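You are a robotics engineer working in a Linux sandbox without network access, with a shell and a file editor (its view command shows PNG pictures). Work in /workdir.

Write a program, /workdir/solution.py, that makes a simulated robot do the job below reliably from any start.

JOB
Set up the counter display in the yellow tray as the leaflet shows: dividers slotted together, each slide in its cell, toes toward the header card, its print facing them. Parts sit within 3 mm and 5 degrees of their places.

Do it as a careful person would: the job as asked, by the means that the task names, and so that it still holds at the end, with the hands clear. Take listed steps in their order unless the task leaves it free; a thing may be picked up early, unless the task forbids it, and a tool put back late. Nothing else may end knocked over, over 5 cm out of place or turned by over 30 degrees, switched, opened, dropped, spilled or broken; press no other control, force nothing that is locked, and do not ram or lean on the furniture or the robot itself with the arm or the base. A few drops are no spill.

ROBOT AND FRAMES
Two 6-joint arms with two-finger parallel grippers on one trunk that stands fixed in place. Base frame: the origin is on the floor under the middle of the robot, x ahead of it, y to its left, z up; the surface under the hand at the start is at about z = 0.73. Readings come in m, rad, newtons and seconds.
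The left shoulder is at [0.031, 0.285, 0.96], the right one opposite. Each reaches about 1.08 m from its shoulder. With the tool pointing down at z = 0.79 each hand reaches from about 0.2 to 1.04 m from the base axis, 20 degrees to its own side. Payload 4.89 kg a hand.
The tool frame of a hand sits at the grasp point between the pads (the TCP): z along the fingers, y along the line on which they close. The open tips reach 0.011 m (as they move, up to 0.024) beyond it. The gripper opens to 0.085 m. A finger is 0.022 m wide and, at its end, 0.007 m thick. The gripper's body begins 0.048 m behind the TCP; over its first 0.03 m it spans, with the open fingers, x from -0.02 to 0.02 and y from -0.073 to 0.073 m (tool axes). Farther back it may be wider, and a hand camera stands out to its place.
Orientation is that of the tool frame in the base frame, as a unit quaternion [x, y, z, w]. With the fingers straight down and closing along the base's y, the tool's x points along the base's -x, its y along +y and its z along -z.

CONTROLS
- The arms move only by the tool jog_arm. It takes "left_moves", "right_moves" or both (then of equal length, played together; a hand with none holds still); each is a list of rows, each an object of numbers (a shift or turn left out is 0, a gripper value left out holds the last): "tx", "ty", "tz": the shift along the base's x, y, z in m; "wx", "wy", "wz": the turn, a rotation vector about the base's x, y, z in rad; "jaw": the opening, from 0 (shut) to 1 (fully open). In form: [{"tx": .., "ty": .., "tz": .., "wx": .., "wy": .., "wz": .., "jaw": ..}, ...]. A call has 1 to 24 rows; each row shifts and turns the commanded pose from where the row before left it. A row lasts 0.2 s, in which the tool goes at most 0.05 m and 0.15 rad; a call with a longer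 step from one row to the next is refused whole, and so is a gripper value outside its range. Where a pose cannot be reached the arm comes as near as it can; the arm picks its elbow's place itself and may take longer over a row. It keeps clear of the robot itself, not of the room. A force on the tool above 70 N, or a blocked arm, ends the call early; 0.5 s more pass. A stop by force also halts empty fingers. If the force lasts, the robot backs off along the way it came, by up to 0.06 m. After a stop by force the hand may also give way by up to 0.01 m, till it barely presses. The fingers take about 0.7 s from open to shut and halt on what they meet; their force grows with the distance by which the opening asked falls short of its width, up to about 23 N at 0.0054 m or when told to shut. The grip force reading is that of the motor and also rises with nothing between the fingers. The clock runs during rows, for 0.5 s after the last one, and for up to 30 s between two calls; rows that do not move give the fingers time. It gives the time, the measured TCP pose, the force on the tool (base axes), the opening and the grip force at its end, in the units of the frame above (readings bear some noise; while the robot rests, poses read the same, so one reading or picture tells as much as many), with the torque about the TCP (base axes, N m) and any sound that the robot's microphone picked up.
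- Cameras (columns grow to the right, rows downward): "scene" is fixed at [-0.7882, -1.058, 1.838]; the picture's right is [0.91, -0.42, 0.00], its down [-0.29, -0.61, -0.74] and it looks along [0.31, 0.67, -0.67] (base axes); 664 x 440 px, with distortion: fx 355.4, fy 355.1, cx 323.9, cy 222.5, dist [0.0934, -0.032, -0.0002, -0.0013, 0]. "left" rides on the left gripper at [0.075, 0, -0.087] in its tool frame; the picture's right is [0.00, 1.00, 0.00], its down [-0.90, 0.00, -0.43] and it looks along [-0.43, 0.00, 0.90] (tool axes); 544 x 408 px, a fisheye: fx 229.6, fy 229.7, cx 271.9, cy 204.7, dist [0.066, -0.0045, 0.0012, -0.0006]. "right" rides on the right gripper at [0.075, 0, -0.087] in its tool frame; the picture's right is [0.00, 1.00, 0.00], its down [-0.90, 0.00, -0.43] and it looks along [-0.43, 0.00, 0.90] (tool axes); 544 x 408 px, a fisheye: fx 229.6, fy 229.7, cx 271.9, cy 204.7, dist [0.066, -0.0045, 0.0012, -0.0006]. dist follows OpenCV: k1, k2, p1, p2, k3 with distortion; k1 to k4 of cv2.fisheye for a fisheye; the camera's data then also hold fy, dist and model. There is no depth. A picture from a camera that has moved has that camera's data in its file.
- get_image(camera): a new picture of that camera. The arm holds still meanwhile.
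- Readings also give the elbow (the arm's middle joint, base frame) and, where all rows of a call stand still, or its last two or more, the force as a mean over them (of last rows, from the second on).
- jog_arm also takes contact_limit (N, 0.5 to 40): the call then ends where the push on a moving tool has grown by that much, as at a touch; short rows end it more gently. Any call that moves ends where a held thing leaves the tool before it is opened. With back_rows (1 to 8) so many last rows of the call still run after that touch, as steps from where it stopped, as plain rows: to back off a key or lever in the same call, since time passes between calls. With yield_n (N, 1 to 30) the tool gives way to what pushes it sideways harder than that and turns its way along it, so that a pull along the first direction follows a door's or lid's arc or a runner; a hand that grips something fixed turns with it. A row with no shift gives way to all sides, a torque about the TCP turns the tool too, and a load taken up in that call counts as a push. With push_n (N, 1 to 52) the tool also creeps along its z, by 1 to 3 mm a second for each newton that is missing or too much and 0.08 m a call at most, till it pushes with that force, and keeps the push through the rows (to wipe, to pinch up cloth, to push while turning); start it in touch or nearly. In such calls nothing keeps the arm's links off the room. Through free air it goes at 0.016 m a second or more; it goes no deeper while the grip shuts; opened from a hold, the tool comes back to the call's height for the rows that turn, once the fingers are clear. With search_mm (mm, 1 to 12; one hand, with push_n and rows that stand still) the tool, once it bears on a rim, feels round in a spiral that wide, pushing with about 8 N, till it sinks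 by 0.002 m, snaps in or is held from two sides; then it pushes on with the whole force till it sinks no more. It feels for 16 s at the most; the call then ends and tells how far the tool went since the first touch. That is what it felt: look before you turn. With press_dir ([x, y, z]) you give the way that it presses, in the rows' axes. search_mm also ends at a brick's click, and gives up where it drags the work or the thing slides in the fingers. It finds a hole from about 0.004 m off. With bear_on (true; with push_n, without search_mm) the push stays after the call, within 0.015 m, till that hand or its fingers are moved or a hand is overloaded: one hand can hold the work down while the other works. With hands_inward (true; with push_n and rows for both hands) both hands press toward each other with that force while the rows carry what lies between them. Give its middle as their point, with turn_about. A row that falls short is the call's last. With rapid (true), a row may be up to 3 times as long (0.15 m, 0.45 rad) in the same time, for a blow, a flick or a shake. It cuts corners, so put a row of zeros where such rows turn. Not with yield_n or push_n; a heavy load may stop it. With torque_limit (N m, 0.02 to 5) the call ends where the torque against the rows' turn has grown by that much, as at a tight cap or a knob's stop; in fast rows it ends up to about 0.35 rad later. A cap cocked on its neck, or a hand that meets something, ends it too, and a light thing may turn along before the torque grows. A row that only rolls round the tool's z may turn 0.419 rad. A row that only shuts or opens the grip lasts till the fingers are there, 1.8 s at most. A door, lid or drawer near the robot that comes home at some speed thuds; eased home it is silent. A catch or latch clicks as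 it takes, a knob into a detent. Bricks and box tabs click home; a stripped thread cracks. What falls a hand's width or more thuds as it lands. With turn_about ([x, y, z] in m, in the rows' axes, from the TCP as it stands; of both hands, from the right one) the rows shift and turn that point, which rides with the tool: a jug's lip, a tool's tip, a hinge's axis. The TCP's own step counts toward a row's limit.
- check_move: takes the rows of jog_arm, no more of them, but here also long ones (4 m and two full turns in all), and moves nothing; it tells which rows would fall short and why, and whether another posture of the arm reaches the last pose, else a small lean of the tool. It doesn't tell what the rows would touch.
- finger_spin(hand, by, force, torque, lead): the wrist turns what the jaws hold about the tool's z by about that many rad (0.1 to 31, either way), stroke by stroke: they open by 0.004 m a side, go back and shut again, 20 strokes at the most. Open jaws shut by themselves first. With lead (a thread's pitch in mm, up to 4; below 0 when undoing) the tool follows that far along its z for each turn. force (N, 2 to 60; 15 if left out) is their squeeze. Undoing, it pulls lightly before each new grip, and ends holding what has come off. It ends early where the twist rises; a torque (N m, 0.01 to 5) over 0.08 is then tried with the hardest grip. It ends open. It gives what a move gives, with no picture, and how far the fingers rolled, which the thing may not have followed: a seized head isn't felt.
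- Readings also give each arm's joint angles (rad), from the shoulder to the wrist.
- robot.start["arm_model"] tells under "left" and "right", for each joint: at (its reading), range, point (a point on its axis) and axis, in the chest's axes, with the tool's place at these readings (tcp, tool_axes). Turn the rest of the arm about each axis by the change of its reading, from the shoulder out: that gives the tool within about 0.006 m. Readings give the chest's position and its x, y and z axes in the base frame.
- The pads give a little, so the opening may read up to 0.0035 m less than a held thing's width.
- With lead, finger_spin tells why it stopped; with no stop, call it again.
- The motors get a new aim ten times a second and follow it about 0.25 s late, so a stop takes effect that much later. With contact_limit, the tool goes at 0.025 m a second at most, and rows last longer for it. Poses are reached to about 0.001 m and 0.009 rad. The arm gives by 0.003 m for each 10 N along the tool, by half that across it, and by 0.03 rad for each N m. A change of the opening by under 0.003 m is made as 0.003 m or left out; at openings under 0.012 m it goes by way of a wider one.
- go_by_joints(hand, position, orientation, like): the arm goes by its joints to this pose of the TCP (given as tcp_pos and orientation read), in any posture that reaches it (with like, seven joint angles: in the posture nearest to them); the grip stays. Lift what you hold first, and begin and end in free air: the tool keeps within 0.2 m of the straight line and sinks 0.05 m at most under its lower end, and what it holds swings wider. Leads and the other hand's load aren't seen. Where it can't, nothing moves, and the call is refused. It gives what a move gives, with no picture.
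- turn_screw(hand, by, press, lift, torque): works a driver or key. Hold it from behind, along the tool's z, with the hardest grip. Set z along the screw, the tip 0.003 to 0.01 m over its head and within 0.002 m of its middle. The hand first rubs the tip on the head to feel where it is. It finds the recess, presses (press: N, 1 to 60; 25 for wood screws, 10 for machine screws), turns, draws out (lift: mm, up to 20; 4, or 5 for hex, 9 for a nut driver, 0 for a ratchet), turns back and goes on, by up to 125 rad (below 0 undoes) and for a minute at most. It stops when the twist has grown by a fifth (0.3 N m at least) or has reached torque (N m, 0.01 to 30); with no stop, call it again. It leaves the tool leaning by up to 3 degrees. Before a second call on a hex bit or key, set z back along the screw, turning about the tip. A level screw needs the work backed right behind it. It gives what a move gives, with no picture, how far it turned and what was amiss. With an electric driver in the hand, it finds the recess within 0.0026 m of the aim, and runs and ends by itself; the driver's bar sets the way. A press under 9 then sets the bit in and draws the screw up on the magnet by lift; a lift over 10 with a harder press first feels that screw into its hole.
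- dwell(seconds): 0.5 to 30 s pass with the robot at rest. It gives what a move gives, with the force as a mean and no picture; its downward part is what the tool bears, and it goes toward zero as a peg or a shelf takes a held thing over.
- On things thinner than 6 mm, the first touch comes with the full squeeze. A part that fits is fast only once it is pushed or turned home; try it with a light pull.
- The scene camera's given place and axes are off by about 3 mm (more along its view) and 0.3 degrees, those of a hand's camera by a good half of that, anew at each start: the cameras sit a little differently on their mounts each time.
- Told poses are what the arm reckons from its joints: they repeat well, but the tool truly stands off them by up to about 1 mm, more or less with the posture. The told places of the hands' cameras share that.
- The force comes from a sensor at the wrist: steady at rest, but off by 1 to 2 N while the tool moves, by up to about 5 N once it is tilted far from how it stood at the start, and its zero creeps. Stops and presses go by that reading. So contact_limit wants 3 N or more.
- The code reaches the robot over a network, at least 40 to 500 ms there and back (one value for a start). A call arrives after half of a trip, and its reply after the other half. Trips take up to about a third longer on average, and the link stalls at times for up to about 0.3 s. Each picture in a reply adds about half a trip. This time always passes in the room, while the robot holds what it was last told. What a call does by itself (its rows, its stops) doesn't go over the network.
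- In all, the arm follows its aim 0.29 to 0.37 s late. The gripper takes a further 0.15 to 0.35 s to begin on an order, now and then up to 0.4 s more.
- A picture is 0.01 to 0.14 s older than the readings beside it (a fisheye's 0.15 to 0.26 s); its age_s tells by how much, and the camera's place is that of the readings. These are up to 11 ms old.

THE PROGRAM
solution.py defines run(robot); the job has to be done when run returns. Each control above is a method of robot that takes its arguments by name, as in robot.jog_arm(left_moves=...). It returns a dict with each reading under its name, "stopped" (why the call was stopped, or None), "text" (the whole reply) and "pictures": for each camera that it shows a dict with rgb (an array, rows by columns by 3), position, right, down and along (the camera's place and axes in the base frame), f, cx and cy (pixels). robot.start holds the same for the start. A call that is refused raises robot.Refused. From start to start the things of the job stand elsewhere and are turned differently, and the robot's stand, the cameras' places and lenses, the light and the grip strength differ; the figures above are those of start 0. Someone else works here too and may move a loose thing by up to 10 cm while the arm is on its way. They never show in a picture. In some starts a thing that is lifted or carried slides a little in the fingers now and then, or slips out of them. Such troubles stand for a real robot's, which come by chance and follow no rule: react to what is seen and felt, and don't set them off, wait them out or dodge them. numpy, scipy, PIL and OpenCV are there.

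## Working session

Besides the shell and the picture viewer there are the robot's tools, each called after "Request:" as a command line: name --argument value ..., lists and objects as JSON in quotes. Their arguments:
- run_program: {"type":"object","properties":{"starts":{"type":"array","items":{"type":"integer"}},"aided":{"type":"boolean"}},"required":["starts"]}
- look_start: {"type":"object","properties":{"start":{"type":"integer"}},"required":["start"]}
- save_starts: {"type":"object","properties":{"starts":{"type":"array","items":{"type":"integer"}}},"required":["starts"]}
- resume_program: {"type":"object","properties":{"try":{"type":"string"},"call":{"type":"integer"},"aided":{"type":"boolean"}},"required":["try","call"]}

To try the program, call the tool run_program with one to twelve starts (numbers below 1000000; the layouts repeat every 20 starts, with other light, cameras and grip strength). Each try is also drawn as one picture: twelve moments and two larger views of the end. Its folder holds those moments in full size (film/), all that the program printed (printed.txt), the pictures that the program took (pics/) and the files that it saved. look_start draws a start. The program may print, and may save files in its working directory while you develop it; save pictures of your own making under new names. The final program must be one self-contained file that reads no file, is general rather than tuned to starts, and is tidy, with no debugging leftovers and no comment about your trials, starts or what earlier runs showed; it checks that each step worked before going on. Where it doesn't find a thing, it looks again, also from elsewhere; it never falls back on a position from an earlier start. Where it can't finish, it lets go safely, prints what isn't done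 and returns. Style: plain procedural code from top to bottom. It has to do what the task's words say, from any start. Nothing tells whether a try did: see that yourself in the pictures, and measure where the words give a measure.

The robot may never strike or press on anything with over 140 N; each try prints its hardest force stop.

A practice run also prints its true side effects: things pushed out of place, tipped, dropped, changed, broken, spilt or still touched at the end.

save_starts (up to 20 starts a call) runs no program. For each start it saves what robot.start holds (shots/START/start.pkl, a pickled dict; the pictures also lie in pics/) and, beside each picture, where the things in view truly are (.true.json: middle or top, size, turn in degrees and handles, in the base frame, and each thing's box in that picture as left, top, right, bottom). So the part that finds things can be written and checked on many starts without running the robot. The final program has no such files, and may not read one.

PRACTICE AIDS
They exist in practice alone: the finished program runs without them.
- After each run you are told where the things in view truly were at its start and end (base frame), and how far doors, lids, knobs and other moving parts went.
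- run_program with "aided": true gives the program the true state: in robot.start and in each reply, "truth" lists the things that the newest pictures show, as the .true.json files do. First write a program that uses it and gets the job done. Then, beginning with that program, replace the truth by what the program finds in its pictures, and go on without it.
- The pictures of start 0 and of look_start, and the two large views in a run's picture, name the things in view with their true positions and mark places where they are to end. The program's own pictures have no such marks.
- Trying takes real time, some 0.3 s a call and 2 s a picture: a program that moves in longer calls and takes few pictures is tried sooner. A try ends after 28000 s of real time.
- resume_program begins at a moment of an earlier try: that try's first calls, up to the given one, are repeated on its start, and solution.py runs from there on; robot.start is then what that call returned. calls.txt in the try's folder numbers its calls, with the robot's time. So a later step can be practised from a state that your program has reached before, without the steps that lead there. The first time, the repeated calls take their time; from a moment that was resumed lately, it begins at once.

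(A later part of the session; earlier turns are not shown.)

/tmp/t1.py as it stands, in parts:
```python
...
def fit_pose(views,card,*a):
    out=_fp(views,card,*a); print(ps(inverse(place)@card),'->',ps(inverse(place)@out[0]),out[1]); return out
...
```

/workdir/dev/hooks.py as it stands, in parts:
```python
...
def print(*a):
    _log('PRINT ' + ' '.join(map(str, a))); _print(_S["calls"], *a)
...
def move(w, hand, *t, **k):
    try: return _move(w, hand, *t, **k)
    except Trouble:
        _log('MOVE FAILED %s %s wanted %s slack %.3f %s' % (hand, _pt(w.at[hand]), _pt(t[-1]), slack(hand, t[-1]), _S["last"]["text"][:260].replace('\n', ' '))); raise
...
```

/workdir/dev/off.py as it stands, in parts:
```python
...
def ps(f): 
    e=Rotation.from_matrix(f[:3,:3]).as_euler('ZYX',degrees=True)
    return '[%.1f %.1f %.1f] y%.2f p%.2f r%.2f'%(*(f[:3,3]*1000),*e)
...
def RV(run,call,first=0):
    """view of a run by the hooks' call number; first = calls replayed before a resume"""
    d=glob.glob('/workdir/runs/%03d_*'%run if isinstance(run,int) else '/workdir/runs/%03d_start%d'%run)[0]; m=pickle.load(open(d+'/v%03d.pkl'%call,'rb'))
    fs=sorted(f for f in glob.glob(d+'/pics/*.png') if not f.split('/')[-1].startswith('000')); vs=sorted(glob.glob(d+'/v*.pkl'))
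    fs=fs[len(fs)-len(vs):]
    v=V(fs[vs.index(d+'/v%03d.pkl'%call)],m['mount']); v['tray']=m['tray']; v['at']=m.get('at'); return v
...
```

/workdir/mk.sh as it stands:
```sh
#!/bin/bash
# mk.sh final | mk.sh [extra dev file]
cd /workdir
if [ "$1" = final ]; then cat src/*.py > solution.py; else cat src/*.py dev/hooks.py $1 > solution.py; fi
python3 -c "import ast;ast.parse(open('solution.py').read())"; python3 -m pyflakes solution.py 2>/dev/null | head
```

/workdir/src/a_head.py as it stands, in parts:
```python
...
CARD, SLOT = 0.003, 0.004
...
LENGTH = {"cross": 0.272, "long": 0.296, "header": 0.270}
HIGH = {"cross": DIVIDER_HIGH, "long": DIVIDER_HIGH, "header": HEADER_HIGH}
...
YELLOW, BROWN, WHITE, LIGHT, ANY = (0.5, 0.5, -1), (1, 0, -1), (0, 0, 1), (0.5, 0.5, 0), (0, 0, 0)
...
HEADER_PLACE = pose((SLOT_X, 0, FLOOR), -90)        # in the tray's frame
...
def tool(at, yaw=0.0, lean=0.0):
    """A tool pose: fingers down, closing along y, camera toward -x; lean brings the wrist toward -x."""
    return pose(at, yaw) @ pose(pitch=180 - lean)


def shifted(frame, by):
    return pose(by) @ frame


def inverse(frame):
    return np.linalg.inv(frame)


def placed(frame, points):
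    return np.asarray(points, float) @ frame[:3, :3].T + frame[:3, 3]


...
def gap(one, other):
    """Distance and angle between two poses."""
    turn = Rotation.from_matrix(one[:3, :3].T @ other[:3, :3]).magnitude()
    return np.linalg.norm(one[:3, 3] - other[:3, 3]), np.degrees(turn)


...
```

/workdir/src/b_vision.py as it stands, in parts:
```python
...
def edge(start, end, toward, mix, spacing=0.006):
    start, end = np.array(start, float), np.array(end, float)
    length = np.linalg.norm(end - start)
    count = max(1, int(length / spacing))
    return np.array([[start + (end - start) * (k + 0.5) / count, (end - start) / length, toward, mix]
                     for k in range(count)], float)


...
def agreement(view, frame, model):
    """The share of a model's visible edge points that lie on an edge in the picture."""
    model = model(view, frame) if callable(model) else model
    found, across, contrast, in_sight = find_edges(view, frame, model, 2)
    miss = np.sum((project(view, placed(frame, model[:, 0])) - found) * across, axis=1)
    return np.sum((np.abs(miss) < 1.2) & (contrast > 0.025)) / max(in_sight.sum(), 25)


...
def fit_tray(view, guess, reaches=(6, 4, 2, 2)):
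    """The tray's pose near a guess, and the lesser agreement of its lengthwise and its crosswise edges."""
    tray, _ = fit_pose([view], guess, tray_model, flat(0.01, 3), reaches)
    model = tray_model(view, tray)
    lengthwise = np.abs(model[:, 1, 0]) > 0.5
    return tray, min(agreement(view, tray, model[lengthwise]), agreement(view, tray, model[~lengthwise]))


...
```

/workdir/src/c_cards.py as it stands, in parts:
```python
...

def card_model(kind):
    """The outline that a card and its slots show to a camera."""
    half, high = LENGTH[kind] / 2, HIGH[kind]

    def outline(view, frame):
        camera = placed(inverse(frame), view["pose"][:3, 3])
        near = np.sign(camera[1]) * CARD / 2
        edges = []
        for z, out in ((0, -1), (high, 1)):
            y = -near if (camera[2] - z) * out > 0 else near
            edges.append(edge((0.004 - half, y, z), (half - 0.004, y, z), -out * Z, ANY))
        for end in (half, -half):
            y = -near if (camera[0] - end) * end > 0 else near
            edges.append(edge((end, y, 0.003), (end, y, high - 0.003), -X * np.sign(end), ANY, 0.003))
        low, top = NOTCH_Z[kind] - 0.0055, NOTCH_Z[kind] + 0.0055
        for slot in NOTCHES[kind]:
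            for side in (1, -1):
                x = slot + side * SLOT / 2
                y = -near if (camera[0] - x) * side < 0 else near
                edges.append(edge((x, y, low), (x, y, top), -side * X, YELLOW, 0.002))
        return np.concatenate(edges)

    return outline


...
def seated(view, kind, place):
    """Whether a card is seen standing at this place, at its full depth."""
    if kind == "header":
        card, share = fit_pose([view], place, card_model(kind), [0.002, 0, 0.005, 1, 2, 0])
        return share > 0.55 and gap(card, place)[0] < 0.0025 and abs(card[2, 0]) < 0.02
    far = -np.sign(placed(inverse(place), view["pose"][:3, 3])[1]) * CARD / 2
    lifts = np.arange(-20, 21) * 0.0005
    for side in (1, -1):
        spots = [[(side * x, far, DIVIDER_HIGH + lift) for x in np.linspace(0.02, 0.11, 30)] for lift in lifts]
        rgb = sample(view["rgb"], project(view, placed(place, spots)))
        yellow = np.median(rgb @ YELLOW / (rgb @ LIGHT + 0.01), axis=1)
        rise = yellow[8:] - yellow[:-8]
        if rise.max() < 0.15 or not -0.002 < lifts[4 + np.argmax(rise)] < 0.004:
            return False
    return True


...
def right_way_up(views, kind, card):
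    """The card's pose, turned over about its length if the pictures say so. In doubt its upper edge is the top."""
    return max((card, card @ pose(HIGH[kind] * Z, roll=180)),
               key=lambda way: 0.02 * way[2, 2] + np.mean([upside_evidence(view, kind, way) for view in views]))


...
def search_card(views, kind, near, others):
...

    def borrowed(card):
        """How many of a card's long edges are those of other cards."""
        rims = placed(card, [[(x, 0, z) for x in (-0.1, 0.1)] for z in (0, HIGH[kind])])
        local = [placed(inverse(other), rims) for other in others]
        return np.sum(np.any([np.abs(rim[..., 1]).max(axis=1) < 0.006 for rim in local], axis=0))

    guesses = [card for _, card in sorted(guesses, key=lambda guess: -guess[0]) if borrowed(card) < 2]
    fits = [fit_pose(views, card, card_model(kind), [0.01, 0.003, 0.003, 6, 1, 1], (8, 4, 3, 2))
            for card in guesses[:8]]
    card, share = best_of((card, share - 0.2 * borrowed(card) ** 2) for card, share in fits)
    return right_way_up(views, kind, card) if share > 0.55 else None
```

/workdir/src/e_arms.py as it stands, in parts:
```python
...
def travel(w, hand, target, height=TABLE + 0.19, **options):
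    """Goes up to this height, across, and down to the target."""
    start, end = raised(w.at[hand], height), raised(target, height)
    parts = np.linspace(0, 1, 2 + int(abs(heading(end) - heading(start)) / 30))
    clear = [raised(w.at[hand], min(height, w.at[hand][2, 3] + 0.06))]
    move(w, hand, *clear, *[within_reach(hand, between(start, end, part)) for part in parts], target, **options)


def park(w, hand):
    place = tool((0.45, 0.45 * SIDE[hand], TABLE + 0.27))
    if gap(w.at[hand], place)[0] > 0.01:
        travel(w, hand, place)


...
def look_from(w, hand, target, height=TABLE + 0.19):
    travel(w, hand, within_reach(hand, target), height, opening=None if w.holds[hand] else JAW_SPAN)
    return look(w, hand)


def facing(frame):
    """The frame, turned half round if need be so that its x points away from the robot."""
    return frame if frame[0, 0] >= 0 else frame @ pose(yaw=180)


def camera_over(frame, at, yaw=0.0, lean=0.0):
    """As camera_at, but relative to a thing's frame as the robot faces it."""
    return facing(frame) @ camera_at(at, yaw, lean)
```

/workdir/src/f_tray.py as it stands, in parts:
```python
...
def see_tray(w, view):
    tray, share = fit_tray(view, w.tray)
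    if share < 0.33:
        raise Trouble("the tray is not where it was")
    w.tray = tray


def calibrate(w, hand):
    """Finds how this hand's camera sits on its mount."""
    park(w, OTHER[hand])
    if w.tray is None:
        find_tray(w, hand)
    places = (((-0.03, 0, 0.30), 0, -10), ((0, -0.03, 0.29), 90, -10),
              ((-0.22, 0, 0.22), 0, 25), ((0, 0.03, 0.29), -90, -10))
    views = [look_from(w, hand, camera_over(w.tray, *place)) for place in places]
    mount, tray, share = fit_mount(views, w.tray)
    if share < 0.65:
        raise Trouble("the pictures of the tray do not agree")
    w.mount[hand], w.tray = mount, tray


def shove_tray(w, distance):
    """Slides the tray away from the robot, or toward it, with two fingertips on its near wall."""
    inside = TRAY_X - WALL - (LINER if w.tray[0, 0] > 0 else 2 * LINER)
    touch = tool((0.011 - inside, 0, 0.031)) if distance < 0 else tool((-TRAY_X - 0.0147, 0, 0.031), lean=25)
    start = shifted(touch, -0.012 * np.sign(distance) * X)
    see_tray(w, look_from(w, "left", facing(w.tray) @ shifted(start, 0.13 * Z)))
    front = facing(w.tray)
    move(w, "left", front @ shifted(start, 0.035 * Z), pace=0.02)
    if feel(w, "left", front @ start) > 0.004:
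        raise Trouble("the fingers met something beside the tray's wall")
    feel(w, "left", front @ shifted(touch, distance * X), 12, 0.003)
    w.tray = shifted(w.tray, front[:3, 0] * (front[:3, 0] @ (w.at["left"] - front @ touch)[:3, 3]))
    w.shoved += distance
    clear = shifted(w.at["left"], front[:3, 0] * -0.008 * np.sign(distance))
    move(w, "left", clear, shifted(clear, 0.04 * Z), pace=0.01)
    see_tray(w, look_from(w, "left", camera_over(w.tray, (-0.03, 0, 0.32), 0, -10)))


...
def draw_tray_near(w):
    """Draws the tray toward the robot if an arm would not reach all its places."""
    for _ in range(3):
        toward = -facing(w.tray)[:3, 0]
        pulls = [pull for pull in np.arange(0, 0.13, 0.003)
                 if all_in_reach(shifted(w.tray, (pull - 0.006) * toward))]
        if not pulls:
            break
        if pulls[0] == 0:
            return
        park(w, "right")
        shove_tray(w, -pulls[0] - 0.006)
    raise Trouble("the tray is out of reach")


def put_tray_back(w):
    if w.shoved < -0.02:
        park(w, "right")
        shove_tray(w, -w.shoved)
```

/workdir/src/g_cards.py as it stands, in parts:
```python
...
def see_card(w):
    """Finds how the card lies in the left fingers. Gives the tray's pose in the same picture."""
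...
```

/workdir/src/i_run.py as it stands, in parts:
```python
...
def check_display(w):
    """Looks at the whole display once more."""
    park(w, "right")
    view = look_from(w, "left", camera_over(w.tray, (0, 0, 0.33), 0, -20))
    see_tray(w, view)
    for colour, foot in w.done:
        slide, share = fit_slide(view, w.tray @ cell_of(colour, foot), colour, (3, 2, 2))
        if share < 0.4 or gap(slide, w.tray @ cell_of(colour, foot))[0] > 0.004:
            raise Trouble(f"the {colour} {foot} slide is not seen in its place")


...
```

View /workdir/pics/a.png

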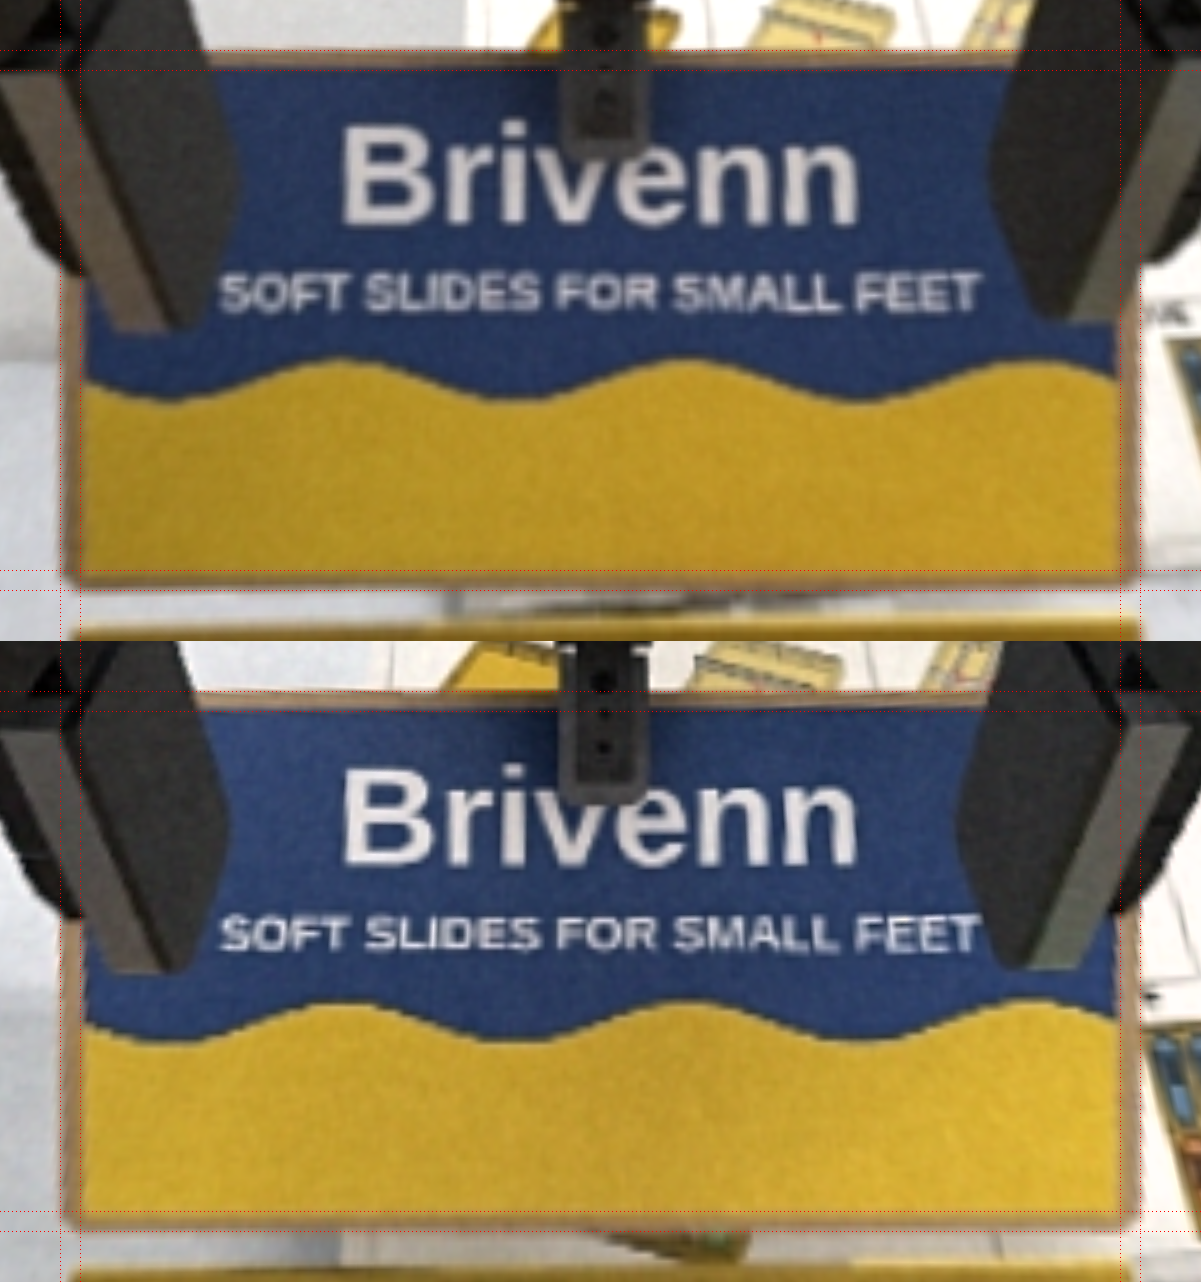

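```bash
cd /workdir && python3 - <<'E'
p='src/c_cards.py'; s=open(p).read()
s=s.replace('''def card_model(kind):
    """The outline that a card and its slots show to a camera."""
    half, high = LENGTH[kind] / 2, HIGH[kind]

    def outline(view, frame):
        camera = placed(inverse(frame), view["pose"][:3, 3])
''','''def print_model():
    """The border of the blue field in the header card's print; its lower edge is a wave."""
    y, half, top = -CARD / 2, 0.129, 0.1307
    wave = [(x, y, 0.0524 + 0.0054 * np.cos((x - 0.0222) / 0.0137)) for x in np.linspace(-0.125, 0.125, 51)]
    edges = [edge(a, b, -Z, YELLOW) for a, b in zip(wave, wave[1:])]
    edges += [edge((side * half, y, 0.06), (side * half, y, top - 0.003), side * X, BROWN, 0.003) for side in (1, -1)]
    return np.concatenate([*edges, edge((0.004 - half, y, top), (half - 0.004, y, top), Z, BROWN)])


def card_model(kind):
    """The outline that a card and its slots, or its print, show to a camera."""
    half, high = LENGTH[kind] / 2, HIGH[kind]

    def outline(view, frame):
        camera = placed(inverse(frame), view["pose"][:3, 3])
        if kind == "header" and camera[1] < -0.04:
            return print_model()
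''')
s=s.replace('''    fits = [fit_pose(views, card, card_model(kind), [0.01, 0.003, 0.003, 6, 1, 1], (8, 4, 3, 2))
            for card in guesses[:8]]
''','''    spread = [0.01, 0.003, 0.003, 6, 1, 1]
    fits = [fit_pose(views, right_way_up(views, kind, card), card_model(kind), spread, (8, 4, 3, 2))
            for card in guesses[:8]]
''')
open(p,'w').write(s)
p='src/f_tray.py'; s=open(p).read()
s=s.replace('''    see_tray(w, look_from(w, "left", facing(w.tray) @ shifted(start, 0.13 * Z)))
    front = facing(w.tray)
    move(w, "left", front @ shifted(start, 0.035 * Z), pace=0.02)
''','''    look_at_tray(w)
    front = facing(w.tray)
    travel(w, "left", front @ shifted(start, 0.035 * Z), pace=0.03)
''')
s=s.replace('''    see_tray(w, look_from(w, "left", camera_over(w.tray, (-0.03, 0, 0.32), 0, -10)))
''','''    look_at_tray(w)
''')
s=s.replace('''def calibrate(w, hand):''','''def look_at_tray(w):
    """Measures the tray from above with the left camera, and gives the picture."""
    park(w, "right")
    view = look_from(w, "left", camera_over(w.tray, (0, 0, 0.33), 0, -20))
    see_tray(w, view)
    return view


def calibrate(w, hand):''')
s=s.replace('''        park(w, "right")
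        shove_tray(w, -pulls''','''        shove_tray(w, -pulls''').replace('''        park(w, "right")
        shove_tray(w, -w.shoved)''','''        shove_tray(w, -w.shoved)''')
open(p,'w').write(s)
p='src/i_run.py'; s=open(p).read()
s=s.replace('''    park(w, "right")
    view = look_from(w, "left", camera_over(w.tray, (0, 0, 0.33), 0, -20))
    see_tray(w, view)
''','''    view = look_at_tray(w)
''')
open(p,'w').write(s)
E
cat > /tmp/t2.py <<'E'
exec(open('/workdir/dev/off.py').read())
import re
def see(v,grip):
    w=SimpleNamespace(tray=v['tray'],at=v['at'],card='header',grip=grip)
    globals()['look']=lambda w,h:v
    see_card(w); tray,_=fit_tray(v,v['tray']); card=tray@inverse(v['tray'])@v['at']['left']@inverse(w.grip)
    return ps(w.grip), round(agreement(v,card,card_model('header')),2)
for c,x0 in ((296,0),(343,-.033),(371,-.033),(399,-.033)):
    v=RV(19,c)
    for dx,dz,p in ((0,0,0),(-0.01,0,0),(0.01,0,0),(0,0.01,3),(0.005,-0.008,-8)):
        print(c,dx,dz,p,see(v,tool((x0+dx,0,0.132+dz),lean=p)))
for run,c in ((19,304),(19,322),(19,410)):
    v=RV(run,c); tray=fit_tray(v,v['tray'])[0]; place=tray@HEADER_PLACE
    card,share=fit_pose([v], place, card_model('header'), [0.002, 0, 0.005, 1, 2, 0]); print(c,ps(inverse(place)@card),share,seated(v,'header',place))
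for st in (101,103,104,106,107):
    L=open('runs/013_start%d/log.txt'%st).read().split('\n')
    l=[l for l in L if 'seated' in l and ' fit ' in l][-1]; c=int(l.split()[0])
    v=RV((13,st),c); tray,sh=fit_tray(v,v['tray']); place=tray@HEADER_PLACE
    card,share=fit_pose([v], place, card_model('header'), [0.002, 0, 0.005, 1, 2, 0]); print(st,round(sh,2),ps(inverse(place)@card),share,seated(v,'header',place),l[-75:])
E
python3 /tmp/t2.py; OMP_NUM_THREADS=1 python3 dev/cardbench.py | cut -c1-110
```

```text
296 0 0 0 ('[0.4 0.9 139.9] y-180.00 p0.29 r-180.00', np.float64(1.0))
296 -0.01 0 0 ('[0.3 0.9 139.9] y-180.00 p0.29 r-180.00', np.float64(1.0))
296 0.01 0 0 ('[0.4 1.0 139.9] y-180.00 p0.29 r-180.00', np.float64(1.0))
296 0 0.01 3 ('[0.4 0.9 139.9] y180.00 p0.29 r180.00', np.float64(1.0))
296 0.005 -0.008 -8 ('[0.4 0.9 139.9] y-180.00 p0.29 r-180.00', np.float64(1.0))
343 0 0 0 ('[-34.6 1.1 135.2] y180.00 p1.82 r180.00', np.float64(1.0))
343 -0.01 0 0 ('[-34.6 1.1 135.2] y180.00 p1.82 r180.00', np.float64(1.0))
343 0.01 0 0 ('[-34.6 1.1 135.2] y-180.00 p1.82 r-180.00', np.float64(1.0))
343 0 0.01 3 ('[-34.6 1.1 135.2] y180.00 p1.82 r180.00', np.float64(1.0))
343 0.005 -0.008 -8 ('[-34.6 1.1 135.2] y180.00 p1.82 r180.00', np.float64(1.0))
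371 0 0 0 ('[-35.7 1.1 136.8] y180.00 p3.77 r180.00', np.float64(1.0))
371 -0.01 0 0 ('[-35.8 1.1 136.8] y180.00 p3.77 r180.00', np.float64(1.0))
371 0.01 0 0 ('[-35.7 1.1 136.8] y180.00 p3.77 r180.00', np.float64(1.0))
371 0 0.01 3 ('[-35.8 1.1 136.8] y-180.00 p3.77 r-180.00', np.float64(1.0))
371 0.005 -0.008 -8 ('[-35.8 1.1 136.8] y180.00 p3.77 r180.00', np.float64(1.0))
399 0 0 0 ('[-37.1 1.2 139.0] y180.00 p5.89 r180.00', np.float64(1.0))
399 -0.01 0 0 ('[-37.1 1.2 139.0] y180.00 p5.89 r180.00', np.float64(1.0))
399 0.01 0 0 ('[-37.0 1.2 139.0] y-180.00 p5.89 r-180.00', np.float64(1.0))
399 0 0.01 3 ('[-37.1 1.2 139.0] y-180.00 p5.89 r-180.00', np.float64(1.0))
399 0.005 -0.008 -8 ('[-37.1 1.2 138.9] y180.00 p5.90 r180.00', np.float64(1.0))
304 [-0.1 0.0 -1.3] y-0.00 p0.35 r-1.50 1.0 True
322 [-0.1 -0.0 -1.3] y-0.00 p0.33 r-1.51 1.0 True
410 [0.1 0.0 -1.3] y-0.00 p0.36 r-0.03 1.0 True
101 0.51 [0.2 -0.0 0.1] y-0.00 p0.01 r-0.59 1.0 True .5 734.0] y-91.0 p0.2 r-0.4 sh0.66 intray [148.5 0.2 4.0] y-90.0 p0.2 r-0.4
103 0.34 [-1.3 0.0 -0.6] y0.00 p0.12 r1.94 1.0 True .8 733.8] y-89.7 p0.3 r-0.8 sh0.73 intray [148.5 1.3 3.8] y-90.0 p0.3 r-0.8
104 0.42 [-1.0 0.0 -0.6] y0.00 p-0.05 r-0.74 1.0 True .1 733.0] y-93.7 p0.2 r-1.0 sh0.80 intray [148.5 1.0 3.0] y-90.0 p0.2 r-1.0
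106 0.36 [-0.8 0.0 -0.5] y-0.00 p0.10 r-0.91 0.9921875 True .9 733.2] y-85.8 p0.1 r-1.2 sh0.70 intray [148.5 0.6 3.2] y-90.0 p0.1 r-1.2
107 0.32 [-0.4 0.0 -0.5] y-0.00 p0.09 r-1.50 1.0 True .3 732.8] y-83.2 p0.2 r-1.3 sh0.67 intray [148.5 0.3 2.8] y-90.0 p0.2 r-1.3
17 39 cross -> [818.4 167.4 733.7] y-13.85 p-0.35 r85.20 sh 0.65  true (818.4, 167.4, 733.6) (2.4s)
17 39 cross -> [818.4 167.4 733.6] y-13.85 p-0.33 r85.19 sh 0.65  true (818.4, 167.4, 733.6) (2.0s)
17 39 cross -> [818.4 167.3 734.1] y-13.90 p-0.59 r85.14 sh 0.64  true (818.4, 167.4, 733.6) (2.2s)
17 56 cross -> [815.7 153.1 732.2] y-10.89 p-0.13 r87.37 sh 0.71  true (815.8, 153, 732.1) (2.2s)
17 56 cross -> [815.8 153.0 732.1] y-10.88 p-0.03 r88.60 sh 0.70  true (815.8, 153, 732.1) (2.3s)
17 56 cross -> [815.8 153.0 732.0] y-10.89 p-0.04 r88.67 sh 0.70  true (815.8, 153, 732.1) (2.3s)
17 81 cross -> [634.4 153.2 773.2] y-125.46 p0.50 r-85.58 sh 0.88  true (634.4, 153.2, 773.2) (2.1s)
17 81 cross -> [634.4 153.2 773.2] y-125.45 p0.48 r-85.58 sh 0.88  true (634.4, 153.2, 773.2) (2.2s)
17 81 cross -> [634.4 153.2 773.2] y-125.45 p0.47 r-85.59 sh 0.88  true (634.4, 153.2, 773.2) (2.3s)
17 143 long -> [748.5 8.2 771.1] y-15.57 p-5.09 r89.62 sh 0.99  true (748.5, 8.2, 771.1) (2.3s)
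17 143 long -> [748.5 8.2 771.1] y-15.57 p-5.09 r89.59 sh 0.99  true (748.5, 8.2, 771.1) (2.2s)
17 143 long -> [748.5 8.2 771.1] y-15.57 p-5.08 r89.62 sh 0.99  true (748.5, 8.2, 771.1) (2.1s)
17 204 long -> [740.5 -10.4 770.6] y-16.09 p-0.80 r87.96 sh 0.99  true (740.5, -10.4, 770.6) (2.3s)
17 204 long -> [740.5 -10.4 770.6] y-16.09 p-0.80 r87.96 sh 0.99  true (740.5, -10.4, 770.6) (2.4s)
17 204 long -> [740.5 -10.4 770.6] y-16.09 p-0.80 r87.96 sh 0.99  true (740.5, -10.4, 770.6) (2.2s)
17 273 long -> [733.6 52.1 751.7] y-2.58 p-0.01 r-0.02 sh 0.89  true (738, 52, 751) (2.6s)
17 273 long -> [733.6 52.1 751.7] y-2.57 p0.01 r-0.02 sh 0.89  true (738, 52, 751) (2.6s)
17 273 long -> [742.1 52.0 751.0] y-2.43 p0.20 r-1.01 sh 0.89  true (738, 52, 751) (2.7s)
18 59 cross -> [695.1 151.2 752.9] y-87.87 p-0.12 r-6.65 sh 0.77  true (696, 152, 751) (2.5s)
18 59 cross -> [695.1 151.3 752.9] y-87.87 p-0.14 r-6.63 sh 0.77  true (696, 152, 751) (2.2s)
18 59 cross -> [695.1 151.2 752.8] y-87.87 p-0.08 r-6.64 sh 0.76  true (696, 152, 751) (2.1s)
18 65 cross -> [698.9 151.2 744.6] y-87.86 p0.14 r1.93 sh 0.77  true (696, 152, 751) (2.5s)
18 65 cross -> [698.9 151.2 744.7] y-87.85 p0.17 r1.94 sh 0.77  true (696, 152, 751) (2.5s)
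18 65 cross -> [698.9 151.2 744.7] y-87.85 p0.17 r1.94 sh 0.77  true (696, 152, 751) (2.5s)
16 15 long -> [670.8 -68.4 762.5] y12.75 p-5.15 r36.92 sh 0.90  true (671, -68, 763) (2.5s)
16 15 long -> [670.8 -68.4 762.5] y12.75 p-5.15 r36.92 sh 0.90  true (671, -68, 763) (2.4s)
16 15 long -> [670.8 -68.4 762.5] y12.75 p-5.13 r36.92 sh 0.90  true (671, -68, 763) (2.8s)
16 33 long -> [849.8 50.3 776.9] y11.47 p17.31 r96.93 sh 0.89  true None (2.7s)
16 33 long -> [849.8 50.3 777.0] y11.47 p17.30 r96.94 sh 0.89  true None (2.6s)
16 33 long -> [849.8 50.3 776.9] y11.47 p17.30 r96.93 sh 0.89  true None (2.6s)
16 51 long -> None sh 0.00  true None (2.6s)
16 51 long -> None sh 0.00  true None (2.5s)
16 51 long -> [817.9 43.9 787.3] y11.70 p16.89 r97.64 sh 0.75  true None (2.6s)
16 69 header -> [825.1 149.8 763.5] y8.55 p1.22 r83.60 sh 0.97  true None (7.1s)
16 69 header -> [825.1 149.8 763.5] y8.55 p1.22 r83.60 sh 0.97  true None (6.9s)
16 69 header -> [825.1 149.8 763.5] y8.55 p1.22 r83.60 sh 0.97  true None (7.3s)
```

```bash
cd /workdir && python3 - <<'E'
p='src/c_cards.py'; s=open(p).read()
s=s.replace("return share > 0.55 and gap(card, place)[0] < 0.0025 and abs(card[2, 0]) < 0.02","return share > 0.6 and np.abs(card - place)[:3, 3].max() < 0.003 and abs(card[2, 0]) < 0.02")
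open(p,'w').write(s)
E
./mk.sh
```

```text
(no output)
```

Request:
run_program --starts '[205,213,208,209,210,211]' --aided true

```text
start 205: the program ran to its end; ended at 1174 s after 517 calls; force stops 0; side effects: none; picture: runs/020_start205/film.png
truly, at the start (base frame, m): display tray middle [0.72, 0.154, 0.756], turned 93.0 degrees; three-slot divider middle [0.853, 0.429, 0.755], turned 1.0 degrees; one-slot divider middle [0.852, 0.467, 0.755], turned 1.0 degrees; one-slot divider middle [0.854, 0.391, 0.755], turned 1.0 degrees; one-slot divider middle [0.855, 0.353, 0.755], turned 1.0 degrees; header card middle [0.851, 0.502, 0.805], turned 1.0 degrees; blue slide middle [0.81, -0.138, 0.752], turned -97.0 degrees; blue slide middle [0.627, -0.223, 0.752], turned -95.0 degrees; pink slide middle [0.836, -0.308, 0.752], turned -89.0 degrees; pink slide middle [0.634, -0.044, 0.752], turned -95.0 degrees; orange slide middle [0.651, -0.326, 0.752], turned -77.0 degrees; orange slide middle [0.818, -0.046, 0.752], turned -96.0 degrees; green slide middle [0.656, -0.124, 0.752], turned -91.0 degrees; green slide middle [0.851, -0.225, 0.752], turned -83.0 degrees; card stand middle [0.853, 0.429, 0.741], turned -89.0 degrees; yellow sole layer middle [0.655, 0.694, 0.745], turned -90.0 degrees
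truly, at the end (base frame, m): display tray middle [0.72, 0.154, 0.756], turned 93.0 degrees; three-slot divider middle [0.722, 0.154, 0.751], turned -87.0 degrees; one-slot divider middle [0.724, 0.088, 0.751], turned 3.0 degrees; one-slot divider middle [0.722, 0.154, 0.751], turned 3.0 degrees; one-slot divider middle [0.718, 0.221, 0.751], turned 3.0 degrees; header card middle [0.571, 0.148, 0.801], turned 93.0 degrees; blue slide middle [0.653, 0.05, 0.756], turned 94.0 degrees; blue slide middle [0.65, 0.117, 0.756], turned 93.0 degrees; pink slide middle [0.647, 0.184, 0.756], turned 94.0 degrees; pink slide middle [0.642, 0.252, 0.756], turned 94.0 degrees; orange slide middle [0.799, 0.057, 0.756], turned 94.0 degrees; orange slide middle [0.795, 0.125, 0.756], turned 94.0 degrees; green slide middle [0.792, 0.191, 0.756], turned 94.0 degrees; green slide middle [0.788, 0.258, 0.756], turned 93.0 degrees; yellow sole layer middle [0.655, 0.694, 0.745], turned -90.0 degrees
276 Trying again: the right hand did not get to its place (stopped in row 4 (right hand): the held thing left the tool; the commanded pose is now the measured one).
294 Trying again: the orange slide is not where it was.
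408 Trying again: the pink slide does not stay in its place.
517 END real 1453 s, sim 1174 s, calls 517, looks 131

start 213: the program ran to its end; ended at 1358 s after 575 calls; force stops 0; side effects: none; picture: runs/020_start213/film.png
truly, at the start (base frame, m): display tray middle [0.833, 0.092, 0.756], turned 89.0 degrees; three-slot divider middle [0.822, 0.356, 0.755], turned 4.0 degrees; one-slot divider middle [0.82, 0.394, 0.755], turned 4.0 degrees; one-slot divider middle [0.824, 0.318, 0.755], turned 4.0 degrees; one-slot divider middle [0.827, 0.28, 0.755], turned 4.0 degrees; header card middle [0.817, 0.429, 0.805], turned 4.0 degrees; blue slide middle [0.894, -0.189, 0.752], turned -91.0 degrees; blue slide middle [0.685, -0.278, 0.752], turned -93.0 degrees; pink slide middle [0.89, -0.364, 0.752], turned -96.0 degrees; pink slide middle [0.689, -0.103, 0.752], turned -84.0 degrees; orange slide middle [0.707, -0.38, 0.752], turned -59.0 degrees; orange slide middle [0.863, -0.115, 0.752], turned -94.0 degrees; green slide middle [0.684, -0.187, 0.752], turned -98.0 degrees; green slide middle [0.838, -0.273, 0.752], turned -94.0 degrees; card stand middle [0.822, 0.356, 0.741], turned -86.0 degrees; yellow sole layer middle [0.705, 0.644, 0.745], turned -90.0 degrees
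truly, at the end (base frame, m): display tray middle [0.745, 0.093, 0.756], turned 89.0 degrees; three-slot divider middle [0.747, 0.093, 0.751], turned -91.0 degrees; one-slot divider middle [0.745, 0.026, 0.751], turned -1.0 degrees; one-slot divider middle [0.747, 0.092, 0.751], turned -1.0 degrees; one-slot divider middle [0.749, 0.16, 0.751], turned -1.0 degrees; header card middle [0.818, 0.428, 0.805], turned 3.0 degrees; blue slide middle [0.67, -0.005, 0.756], turned 91.0 degrees; blue slide middle [0.671, 0.061, 0.756], turned 90.0 degrees; pink slide middle [0.675, 0.128, 0.756], turned 89.0 degrees; pink slide middle [0.675, 0.194, 0.756], turned 90.0 degrees; orange slide middle [0.82, 0.057, 0.756], turned 88.0 degrees; orange slide middle [0.844, -0.113, 0.752], turned -96.0 degrees; green slide middle [0.821, 0.125, 0.756], turned 89.0 degrees; green slide middle [0.822, 0.191, 0.756], turned 88.0 degrees; yellow sole layer middle [0.705, 0.644, 0.745], turned -90.0 degrees
11 Trying again: the pictures of the tray do not agree.
282 Trying again: the right hand did not get to its place (stopped in row 4 (right hand): the held thing left the tool; the commanded pose is now the measured one).
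383 Trying again: the orange slide is not lying in its cell.
400 Trying again: the left fingers did not get hold.
429 Trying again: the orange slide is not lying in its cell.
464 Trying again: the orange slide is not lying in its cell.
482 Trying again: both orange slides read as right ones.
499 Trying again: the left fingers did not get hold.
528 Trying again: the orange slide is not lying in its cell.
574 Stopped: the orange slide is not lying in its cell. Not done: checking the slides, the header card, putting the tray back, the last check.
575 END real 1542 s, sim 1358 s, calls 575, looks 159

start 208: the program ran to its end; ended at 1063 s after 424 calls; force stops 0; side effects: none; picture: runs/020_start208/film.png
truly, at the start (base frame, m): display tray middle [0.74, -0.013, 0.756], turned -92.0 degrees; three-slot divider middle [0.863, 0.279, 0.755], turned -15.0 degrees; one-slot divider middle [0.873, 0.316, 0.755], turned -15.0 degrees; one-slot divider middle [0.853, 0.243, 0.755], turned -15.0 degrees; one-slot divider middle [0.843, 0.206, 0.755], turned -15.0 degrees; header card middle [0.882, 0.35, 0.805], turned -15.0 degrees; blue slide middle [0.817, -0.289, 0.752], turned -86.0 degrees; blue slide middle [0.624, -0.373, 0.752], turned -91.0 degrees; pink slide middle [0.941, -0.466, 0.752], turned -85.0 degrees; pink slide middle [0.637, -0.216, 0.752], turned -89.0 degrees; orange slide middle [0.691, -0.49, 0.752], turned 120.0 degrees; orange slide middle [0.794, -0.202, 0.752], turned -89.0 degrees; green slide middle [0.648, -0.291, 0.752], turned -91.0 degrees; green slide middle [0.804, -0.366, 0.752], turned -94.0 degrees
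truly, at the end (base frame, m): display tray middle [0.738, -0.012, 0.756], turned -93.0 degrees; three-slot divider middle [0.736, -0.012, 0.751], turned -93.0 degrees; one-slot divider middle [0.739, 0.055, 0.751], turned -3.0 degrees; one-slot divider middle [0.736, -0.012, 0.751], turned -3.0 degrees; one-slot divider middle [0.733, -0.078, 0.751], turned -3.0 degrees; header card middle [0.887, -0.018, 0.801], turned -93.0 degrees; blue slide middle [0.815, 0.086, 0.756], turned -94.0 degrees; blue slide middle [0.811, 0.018, 0.756], turned -93.0 degrees; pink slide middle [0.809, -0.048, 0.756], turned -92.0 degrees; pink slide middle [0.805, -0.116, 0.756], turned -93.0 degrees; orange slide middle [0.668, 0.09, 0.756], turned -93.0 degrees; orange slide middle [0.665, 0.024, 0.756], turned -94.0 degrees; green slide middle [0.661, -0.042, 0.756], turned -93.0 degrees; green slide middle [0.659, -0.109, 0.756], turned -93.0 degrees; yellow sole layer middle [0.655, 0.544, 0.745], turned -90.0 degrees; black sole layer middle [0.655, 0.632, 0.745], turned -90.0 degrees
157 Trying again: the right hand did not get to its place (stopped in row 11 (right hand): the held thing left the tool; the commanded pose is now the measured one).
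212 Trying again: the right hand did not get to its place (stopped in row 3 (right hand): the held thing left the tool; the commanded pose is now the measured one).
424 END real 1290 s, sim 1063 s, calls 424, looks 108

start 209: the program ran to its end; ended at 743 s after 331 calls; force stops 0; side effects: none; picture: runs/020_start209/film.png
truly, at the start (base frame, m): display tray middle [0.705, -0.006, 0.756], turned -93.0 degrees; three-slot divider middle [0.768, 0.305, 0.755], turned -12.0 degrees; one-slot divider middle [0.776, 0.342, 0.755], turned -12.0 degrees; one-slot divider middle [0.76, 0.268, 0.755], turned -12.0 degrees; one-slot divider middle [0.752, 0.23, 0.755], turned -12.0 degrees; header card middle [0.783, 0.376, 0.805], turned -12.0 degrees; blue slide middle [0.777, -0.291, 0.752], turned -97.0 degrees; blue slide middle [0.639, -0.385, 0.752], turned -77.0 degrees; pink slide middle [0.778, -0.503, 0.752], turned 86.0 degrees; pink slide middle [0.615, -0.203, 0.752], turned -90.0 degrees; orange slide middle [0.571, -0.487, 0.752], turned 106.0 degrees; orange slide middle [0.77, -0.208, 0.752], turned -87.0 degrees; green slide middle [0.621, -0.298, 0.752], turned -89.0 degrees; green slide middle [0.891, -0.414, 0.752], turned 102.0 degrees; card stand middle [0.768, 0.305, 0.741], turned -102.0 degrees; leaflet middle [1.006, -0.123, 0.863], turned -82.0 degrees
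truly, at the end (base frame, m): display tray middle [0.703, -0.006, 0.756], turned -93.0 degrees; three-slot divider middle [0.701, -0.006, 0.751], turned -93.0 degrees; one-slot divider middle [0.703, 0.062, 0.751], turned -3.0 degrees; one-slot divider middle [0.701, -0.006, 0.751], turned -3.0 degrees; one-slot divider middle [0.697, -0.072, 0.751], turned -3.0 degrees; header card middle [0.852, -0.013, 0.801], turned -93.0 degrees; blue slide middle [0.779, 0.091, 0.756], turned -93.0 degrees; blue slide middle [0.776, 0.024, 0.756], turned -94.0 degrees; pink slide middle [0.773, -0.042, 0.756], turned -93.0 degrees; pink slide middle [0.77, -0.11, 0.756], turned -94.0 degrees; orange slide middle [0.632, 0.097, 0.756], turned -93.0 degrees; orange slide middle [0.63, 0.032, 0.756], turned -94.0 degrees; green slide middle [0.628, -0.035, 0.756], turned -93.0 degrees; green slide middle [0.623, -0.103, 0.756], turned -94.0 degrees; yellow sole layer middle [0.605, 0.544, 0.745], turned -90.0 degrees; black sole layer middle [0.605, 0.632, 0.745], turned -90.0 degrees
331 END real 962 s, sim 743 s, calls 331, looks 86

start 210: the program ran to its end; ended at 733 s after 340 calls; force stops 0; side effects: none; picture: runs/020_start210/film.png
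truly, at the start (base frame, m): display tray middle [0.727, 0.135, 0.756], turned -89.0 degrees; three-slot divider middle [0.729, 0.417, 0.755], turned -16.0 degrees; one-slot divider middle [0.739, 0.453, 0.755], turned -16.0 degrees; one-slot divider middle [0.718, 0.38, 0.755], turned -16.0 degrees; one-slot divider middle [0.708, 0.344, 0.755], turned -16.0 degrees; header card middle [0.749, 0.487, 0.805], turned -16.0 degrees; blue slide middle [0.832, -0.189, 0.752], turned -94.0 degrees; blue slide middle [0.659, -0.29, 0.752], turned -79.0 degrees; pink slide middle [0.842, -0.404, 0.752], turned 112.0 degrees; pink slide middle [0.649, -0.104, 0.752], turned -101.0 degrees; orange slide middle [0.626, -0.387, 0.752], turned 82.0 degrees; orange slide middle [0.816, -0.096, 0.752], turned -85.0 degrees; green slide middle [0.645, -0.19, 0.752], turned -86.0 degrees; green slide middle [0.839, -0.272, 0.752], turned -95.0 degrees; card stand middle [0.729, 0.417, 0.741], turned -106.0 degrees
truly, at the end (base frame, m): display tray middle [0.719, 0.133, 0.756], turned -90.0 degrees; three-slot divider middle [0.716, 0.133, 0.751], turned -90.0 degrees; one-slot divider middle [0.716, 0.2, 0.751], turned 0.0 degrees; one-slot divider middle [0.716, 0.133, 0.751], turned 0.0 degrees; one-slot divider middle [0.716, 0.066, 0.751], turned 0.0 degrees; header card middle [0.867, 0.133, 0.801], turned -90.0 degrees; blue slide middle [0.79, 0.233, 0.756], turned -91.0 degrees; blue slide middle [0.79, 0.166, 0.756], turned -92.0 degrees; pink slide middle [0.79, 0.099, 0.756], turned -90.0 degrees; pink slide middle [0.79, 0.032, 0.756], turned -92.0 degrees; orange slide middle [0.644, 0.233, 0.756], turned -90.0 degrees; orange slide middle [0.643, 0.167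, 0.756], turned -91.0 degrees; green slide middle [0.644, 0.099, 0.756], turned -91.0 degrees; green slide middle [0.643, 0.033, 0.756], turned -91.0 degrees; yellow sole layer middle [0.655, 0.644, 0.745], turned -90.0 degrees; card stand middle [0.729, 0.417, 0.741], turned -107.0 degrees
218 Trying again: the orange slide is not where it was.
340 END real 922 s, sim 734 s, calls 340, looks 91

start 211: the program ran to its end; ended at 748 s after 348 calls; force stops 0; side effects: none; picture: runs/020_start211/film.png
truly, at the start (base frame, m): display tray middle [0.624, -0.012, 0.756], turned -89.0 degrees; three-slot divider middle [0.733, 0.276, 0.755], turned 17.0 degrees; one-slot divider middle [0.722, 0.313, 0.755], turned 17.0 degrees; one-slot divider middle [0.744, 0.24, 0.755], turned 17.0 degrees; one-slot divider middle [0.755, 0.204, 0.755], turned 17.0 degrees; header card middle [0.712, 0.346, 0.805], turned 17.0 degrees; blue slide middle [0.713, -0.299, 0.752], turned -95.0 degrees; blue slide middle [0.556, -0.386, 0.752], turned -88.0 degrees; pink slide middle [0.749, -0.469, 0.752], turned -90.0 degrees; pink slide middle [0.509, -0.208, 0.752], turned 83.0 degrees; orange slide middle [0.577, -0.473, 0.752], turned -86.0 degrees; orange slide middle [0.681, -0.206, 0.752], turned -84.0 degrees; green slide middle [0.557, -0.287, 0.752], turned -89.0 degrees; green slide middle [0.716, -0.383, 0.752], turned -86.0 degrees; card stand middle [0.733, 0.276, 0.741], turned -73.0 degrees
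truly, at the end (base frame, m): display tray middle [0.623, -0.011, 0.756], turned -88.0 degrees; three-slot divider middle [0.621, -0.011, 0.751], turned -88.0 degrees; one-slot divider middle [0.619, 0.056, 0.751], turned 2.0 degrees; one-slot divider middle [0.621, -0.011, 0.751], turned 2.0 degrees; one-slot divider middle [0.623, -0.078, 0.751], turned 2.0 degrees; header card middle [0.771, -0.006, 0.801], turned -88.0 degrees; blue slide middle [0.691, 0.091, 0.756], turned -88.0 degrees; blue slide middle [0.694, 0.024, 0.756], turned -89.0 degrees; pink slide middle [0.695, -0.044, 0.756], turned -88.0 degrees; pink slide middle [0.697, -0.11, 0.756], turned -89.0 degrees; orange slide middle [0.546, 0.087, 0.756], turned -88.0 degrees; orange slide middle [0.547, 0.021, 0.756], turned -88.0 degrees; green slide middle [0.548, -0.046, 0.756], turned -88.0 degrees; green slide middle [0.551, -0.114, 0.756], turned -89.0 degrees; yellow sole layer middle [0.555, 0.544, 0.745], turned -90.0 degrees; black sole layer middle [0.555, 0.632, 0.745], turned -90.0 degrees
125 Trying again: the blue slide is not where it was.
348 END real 971 s, sim 748 s, calls 348, looks 94
```

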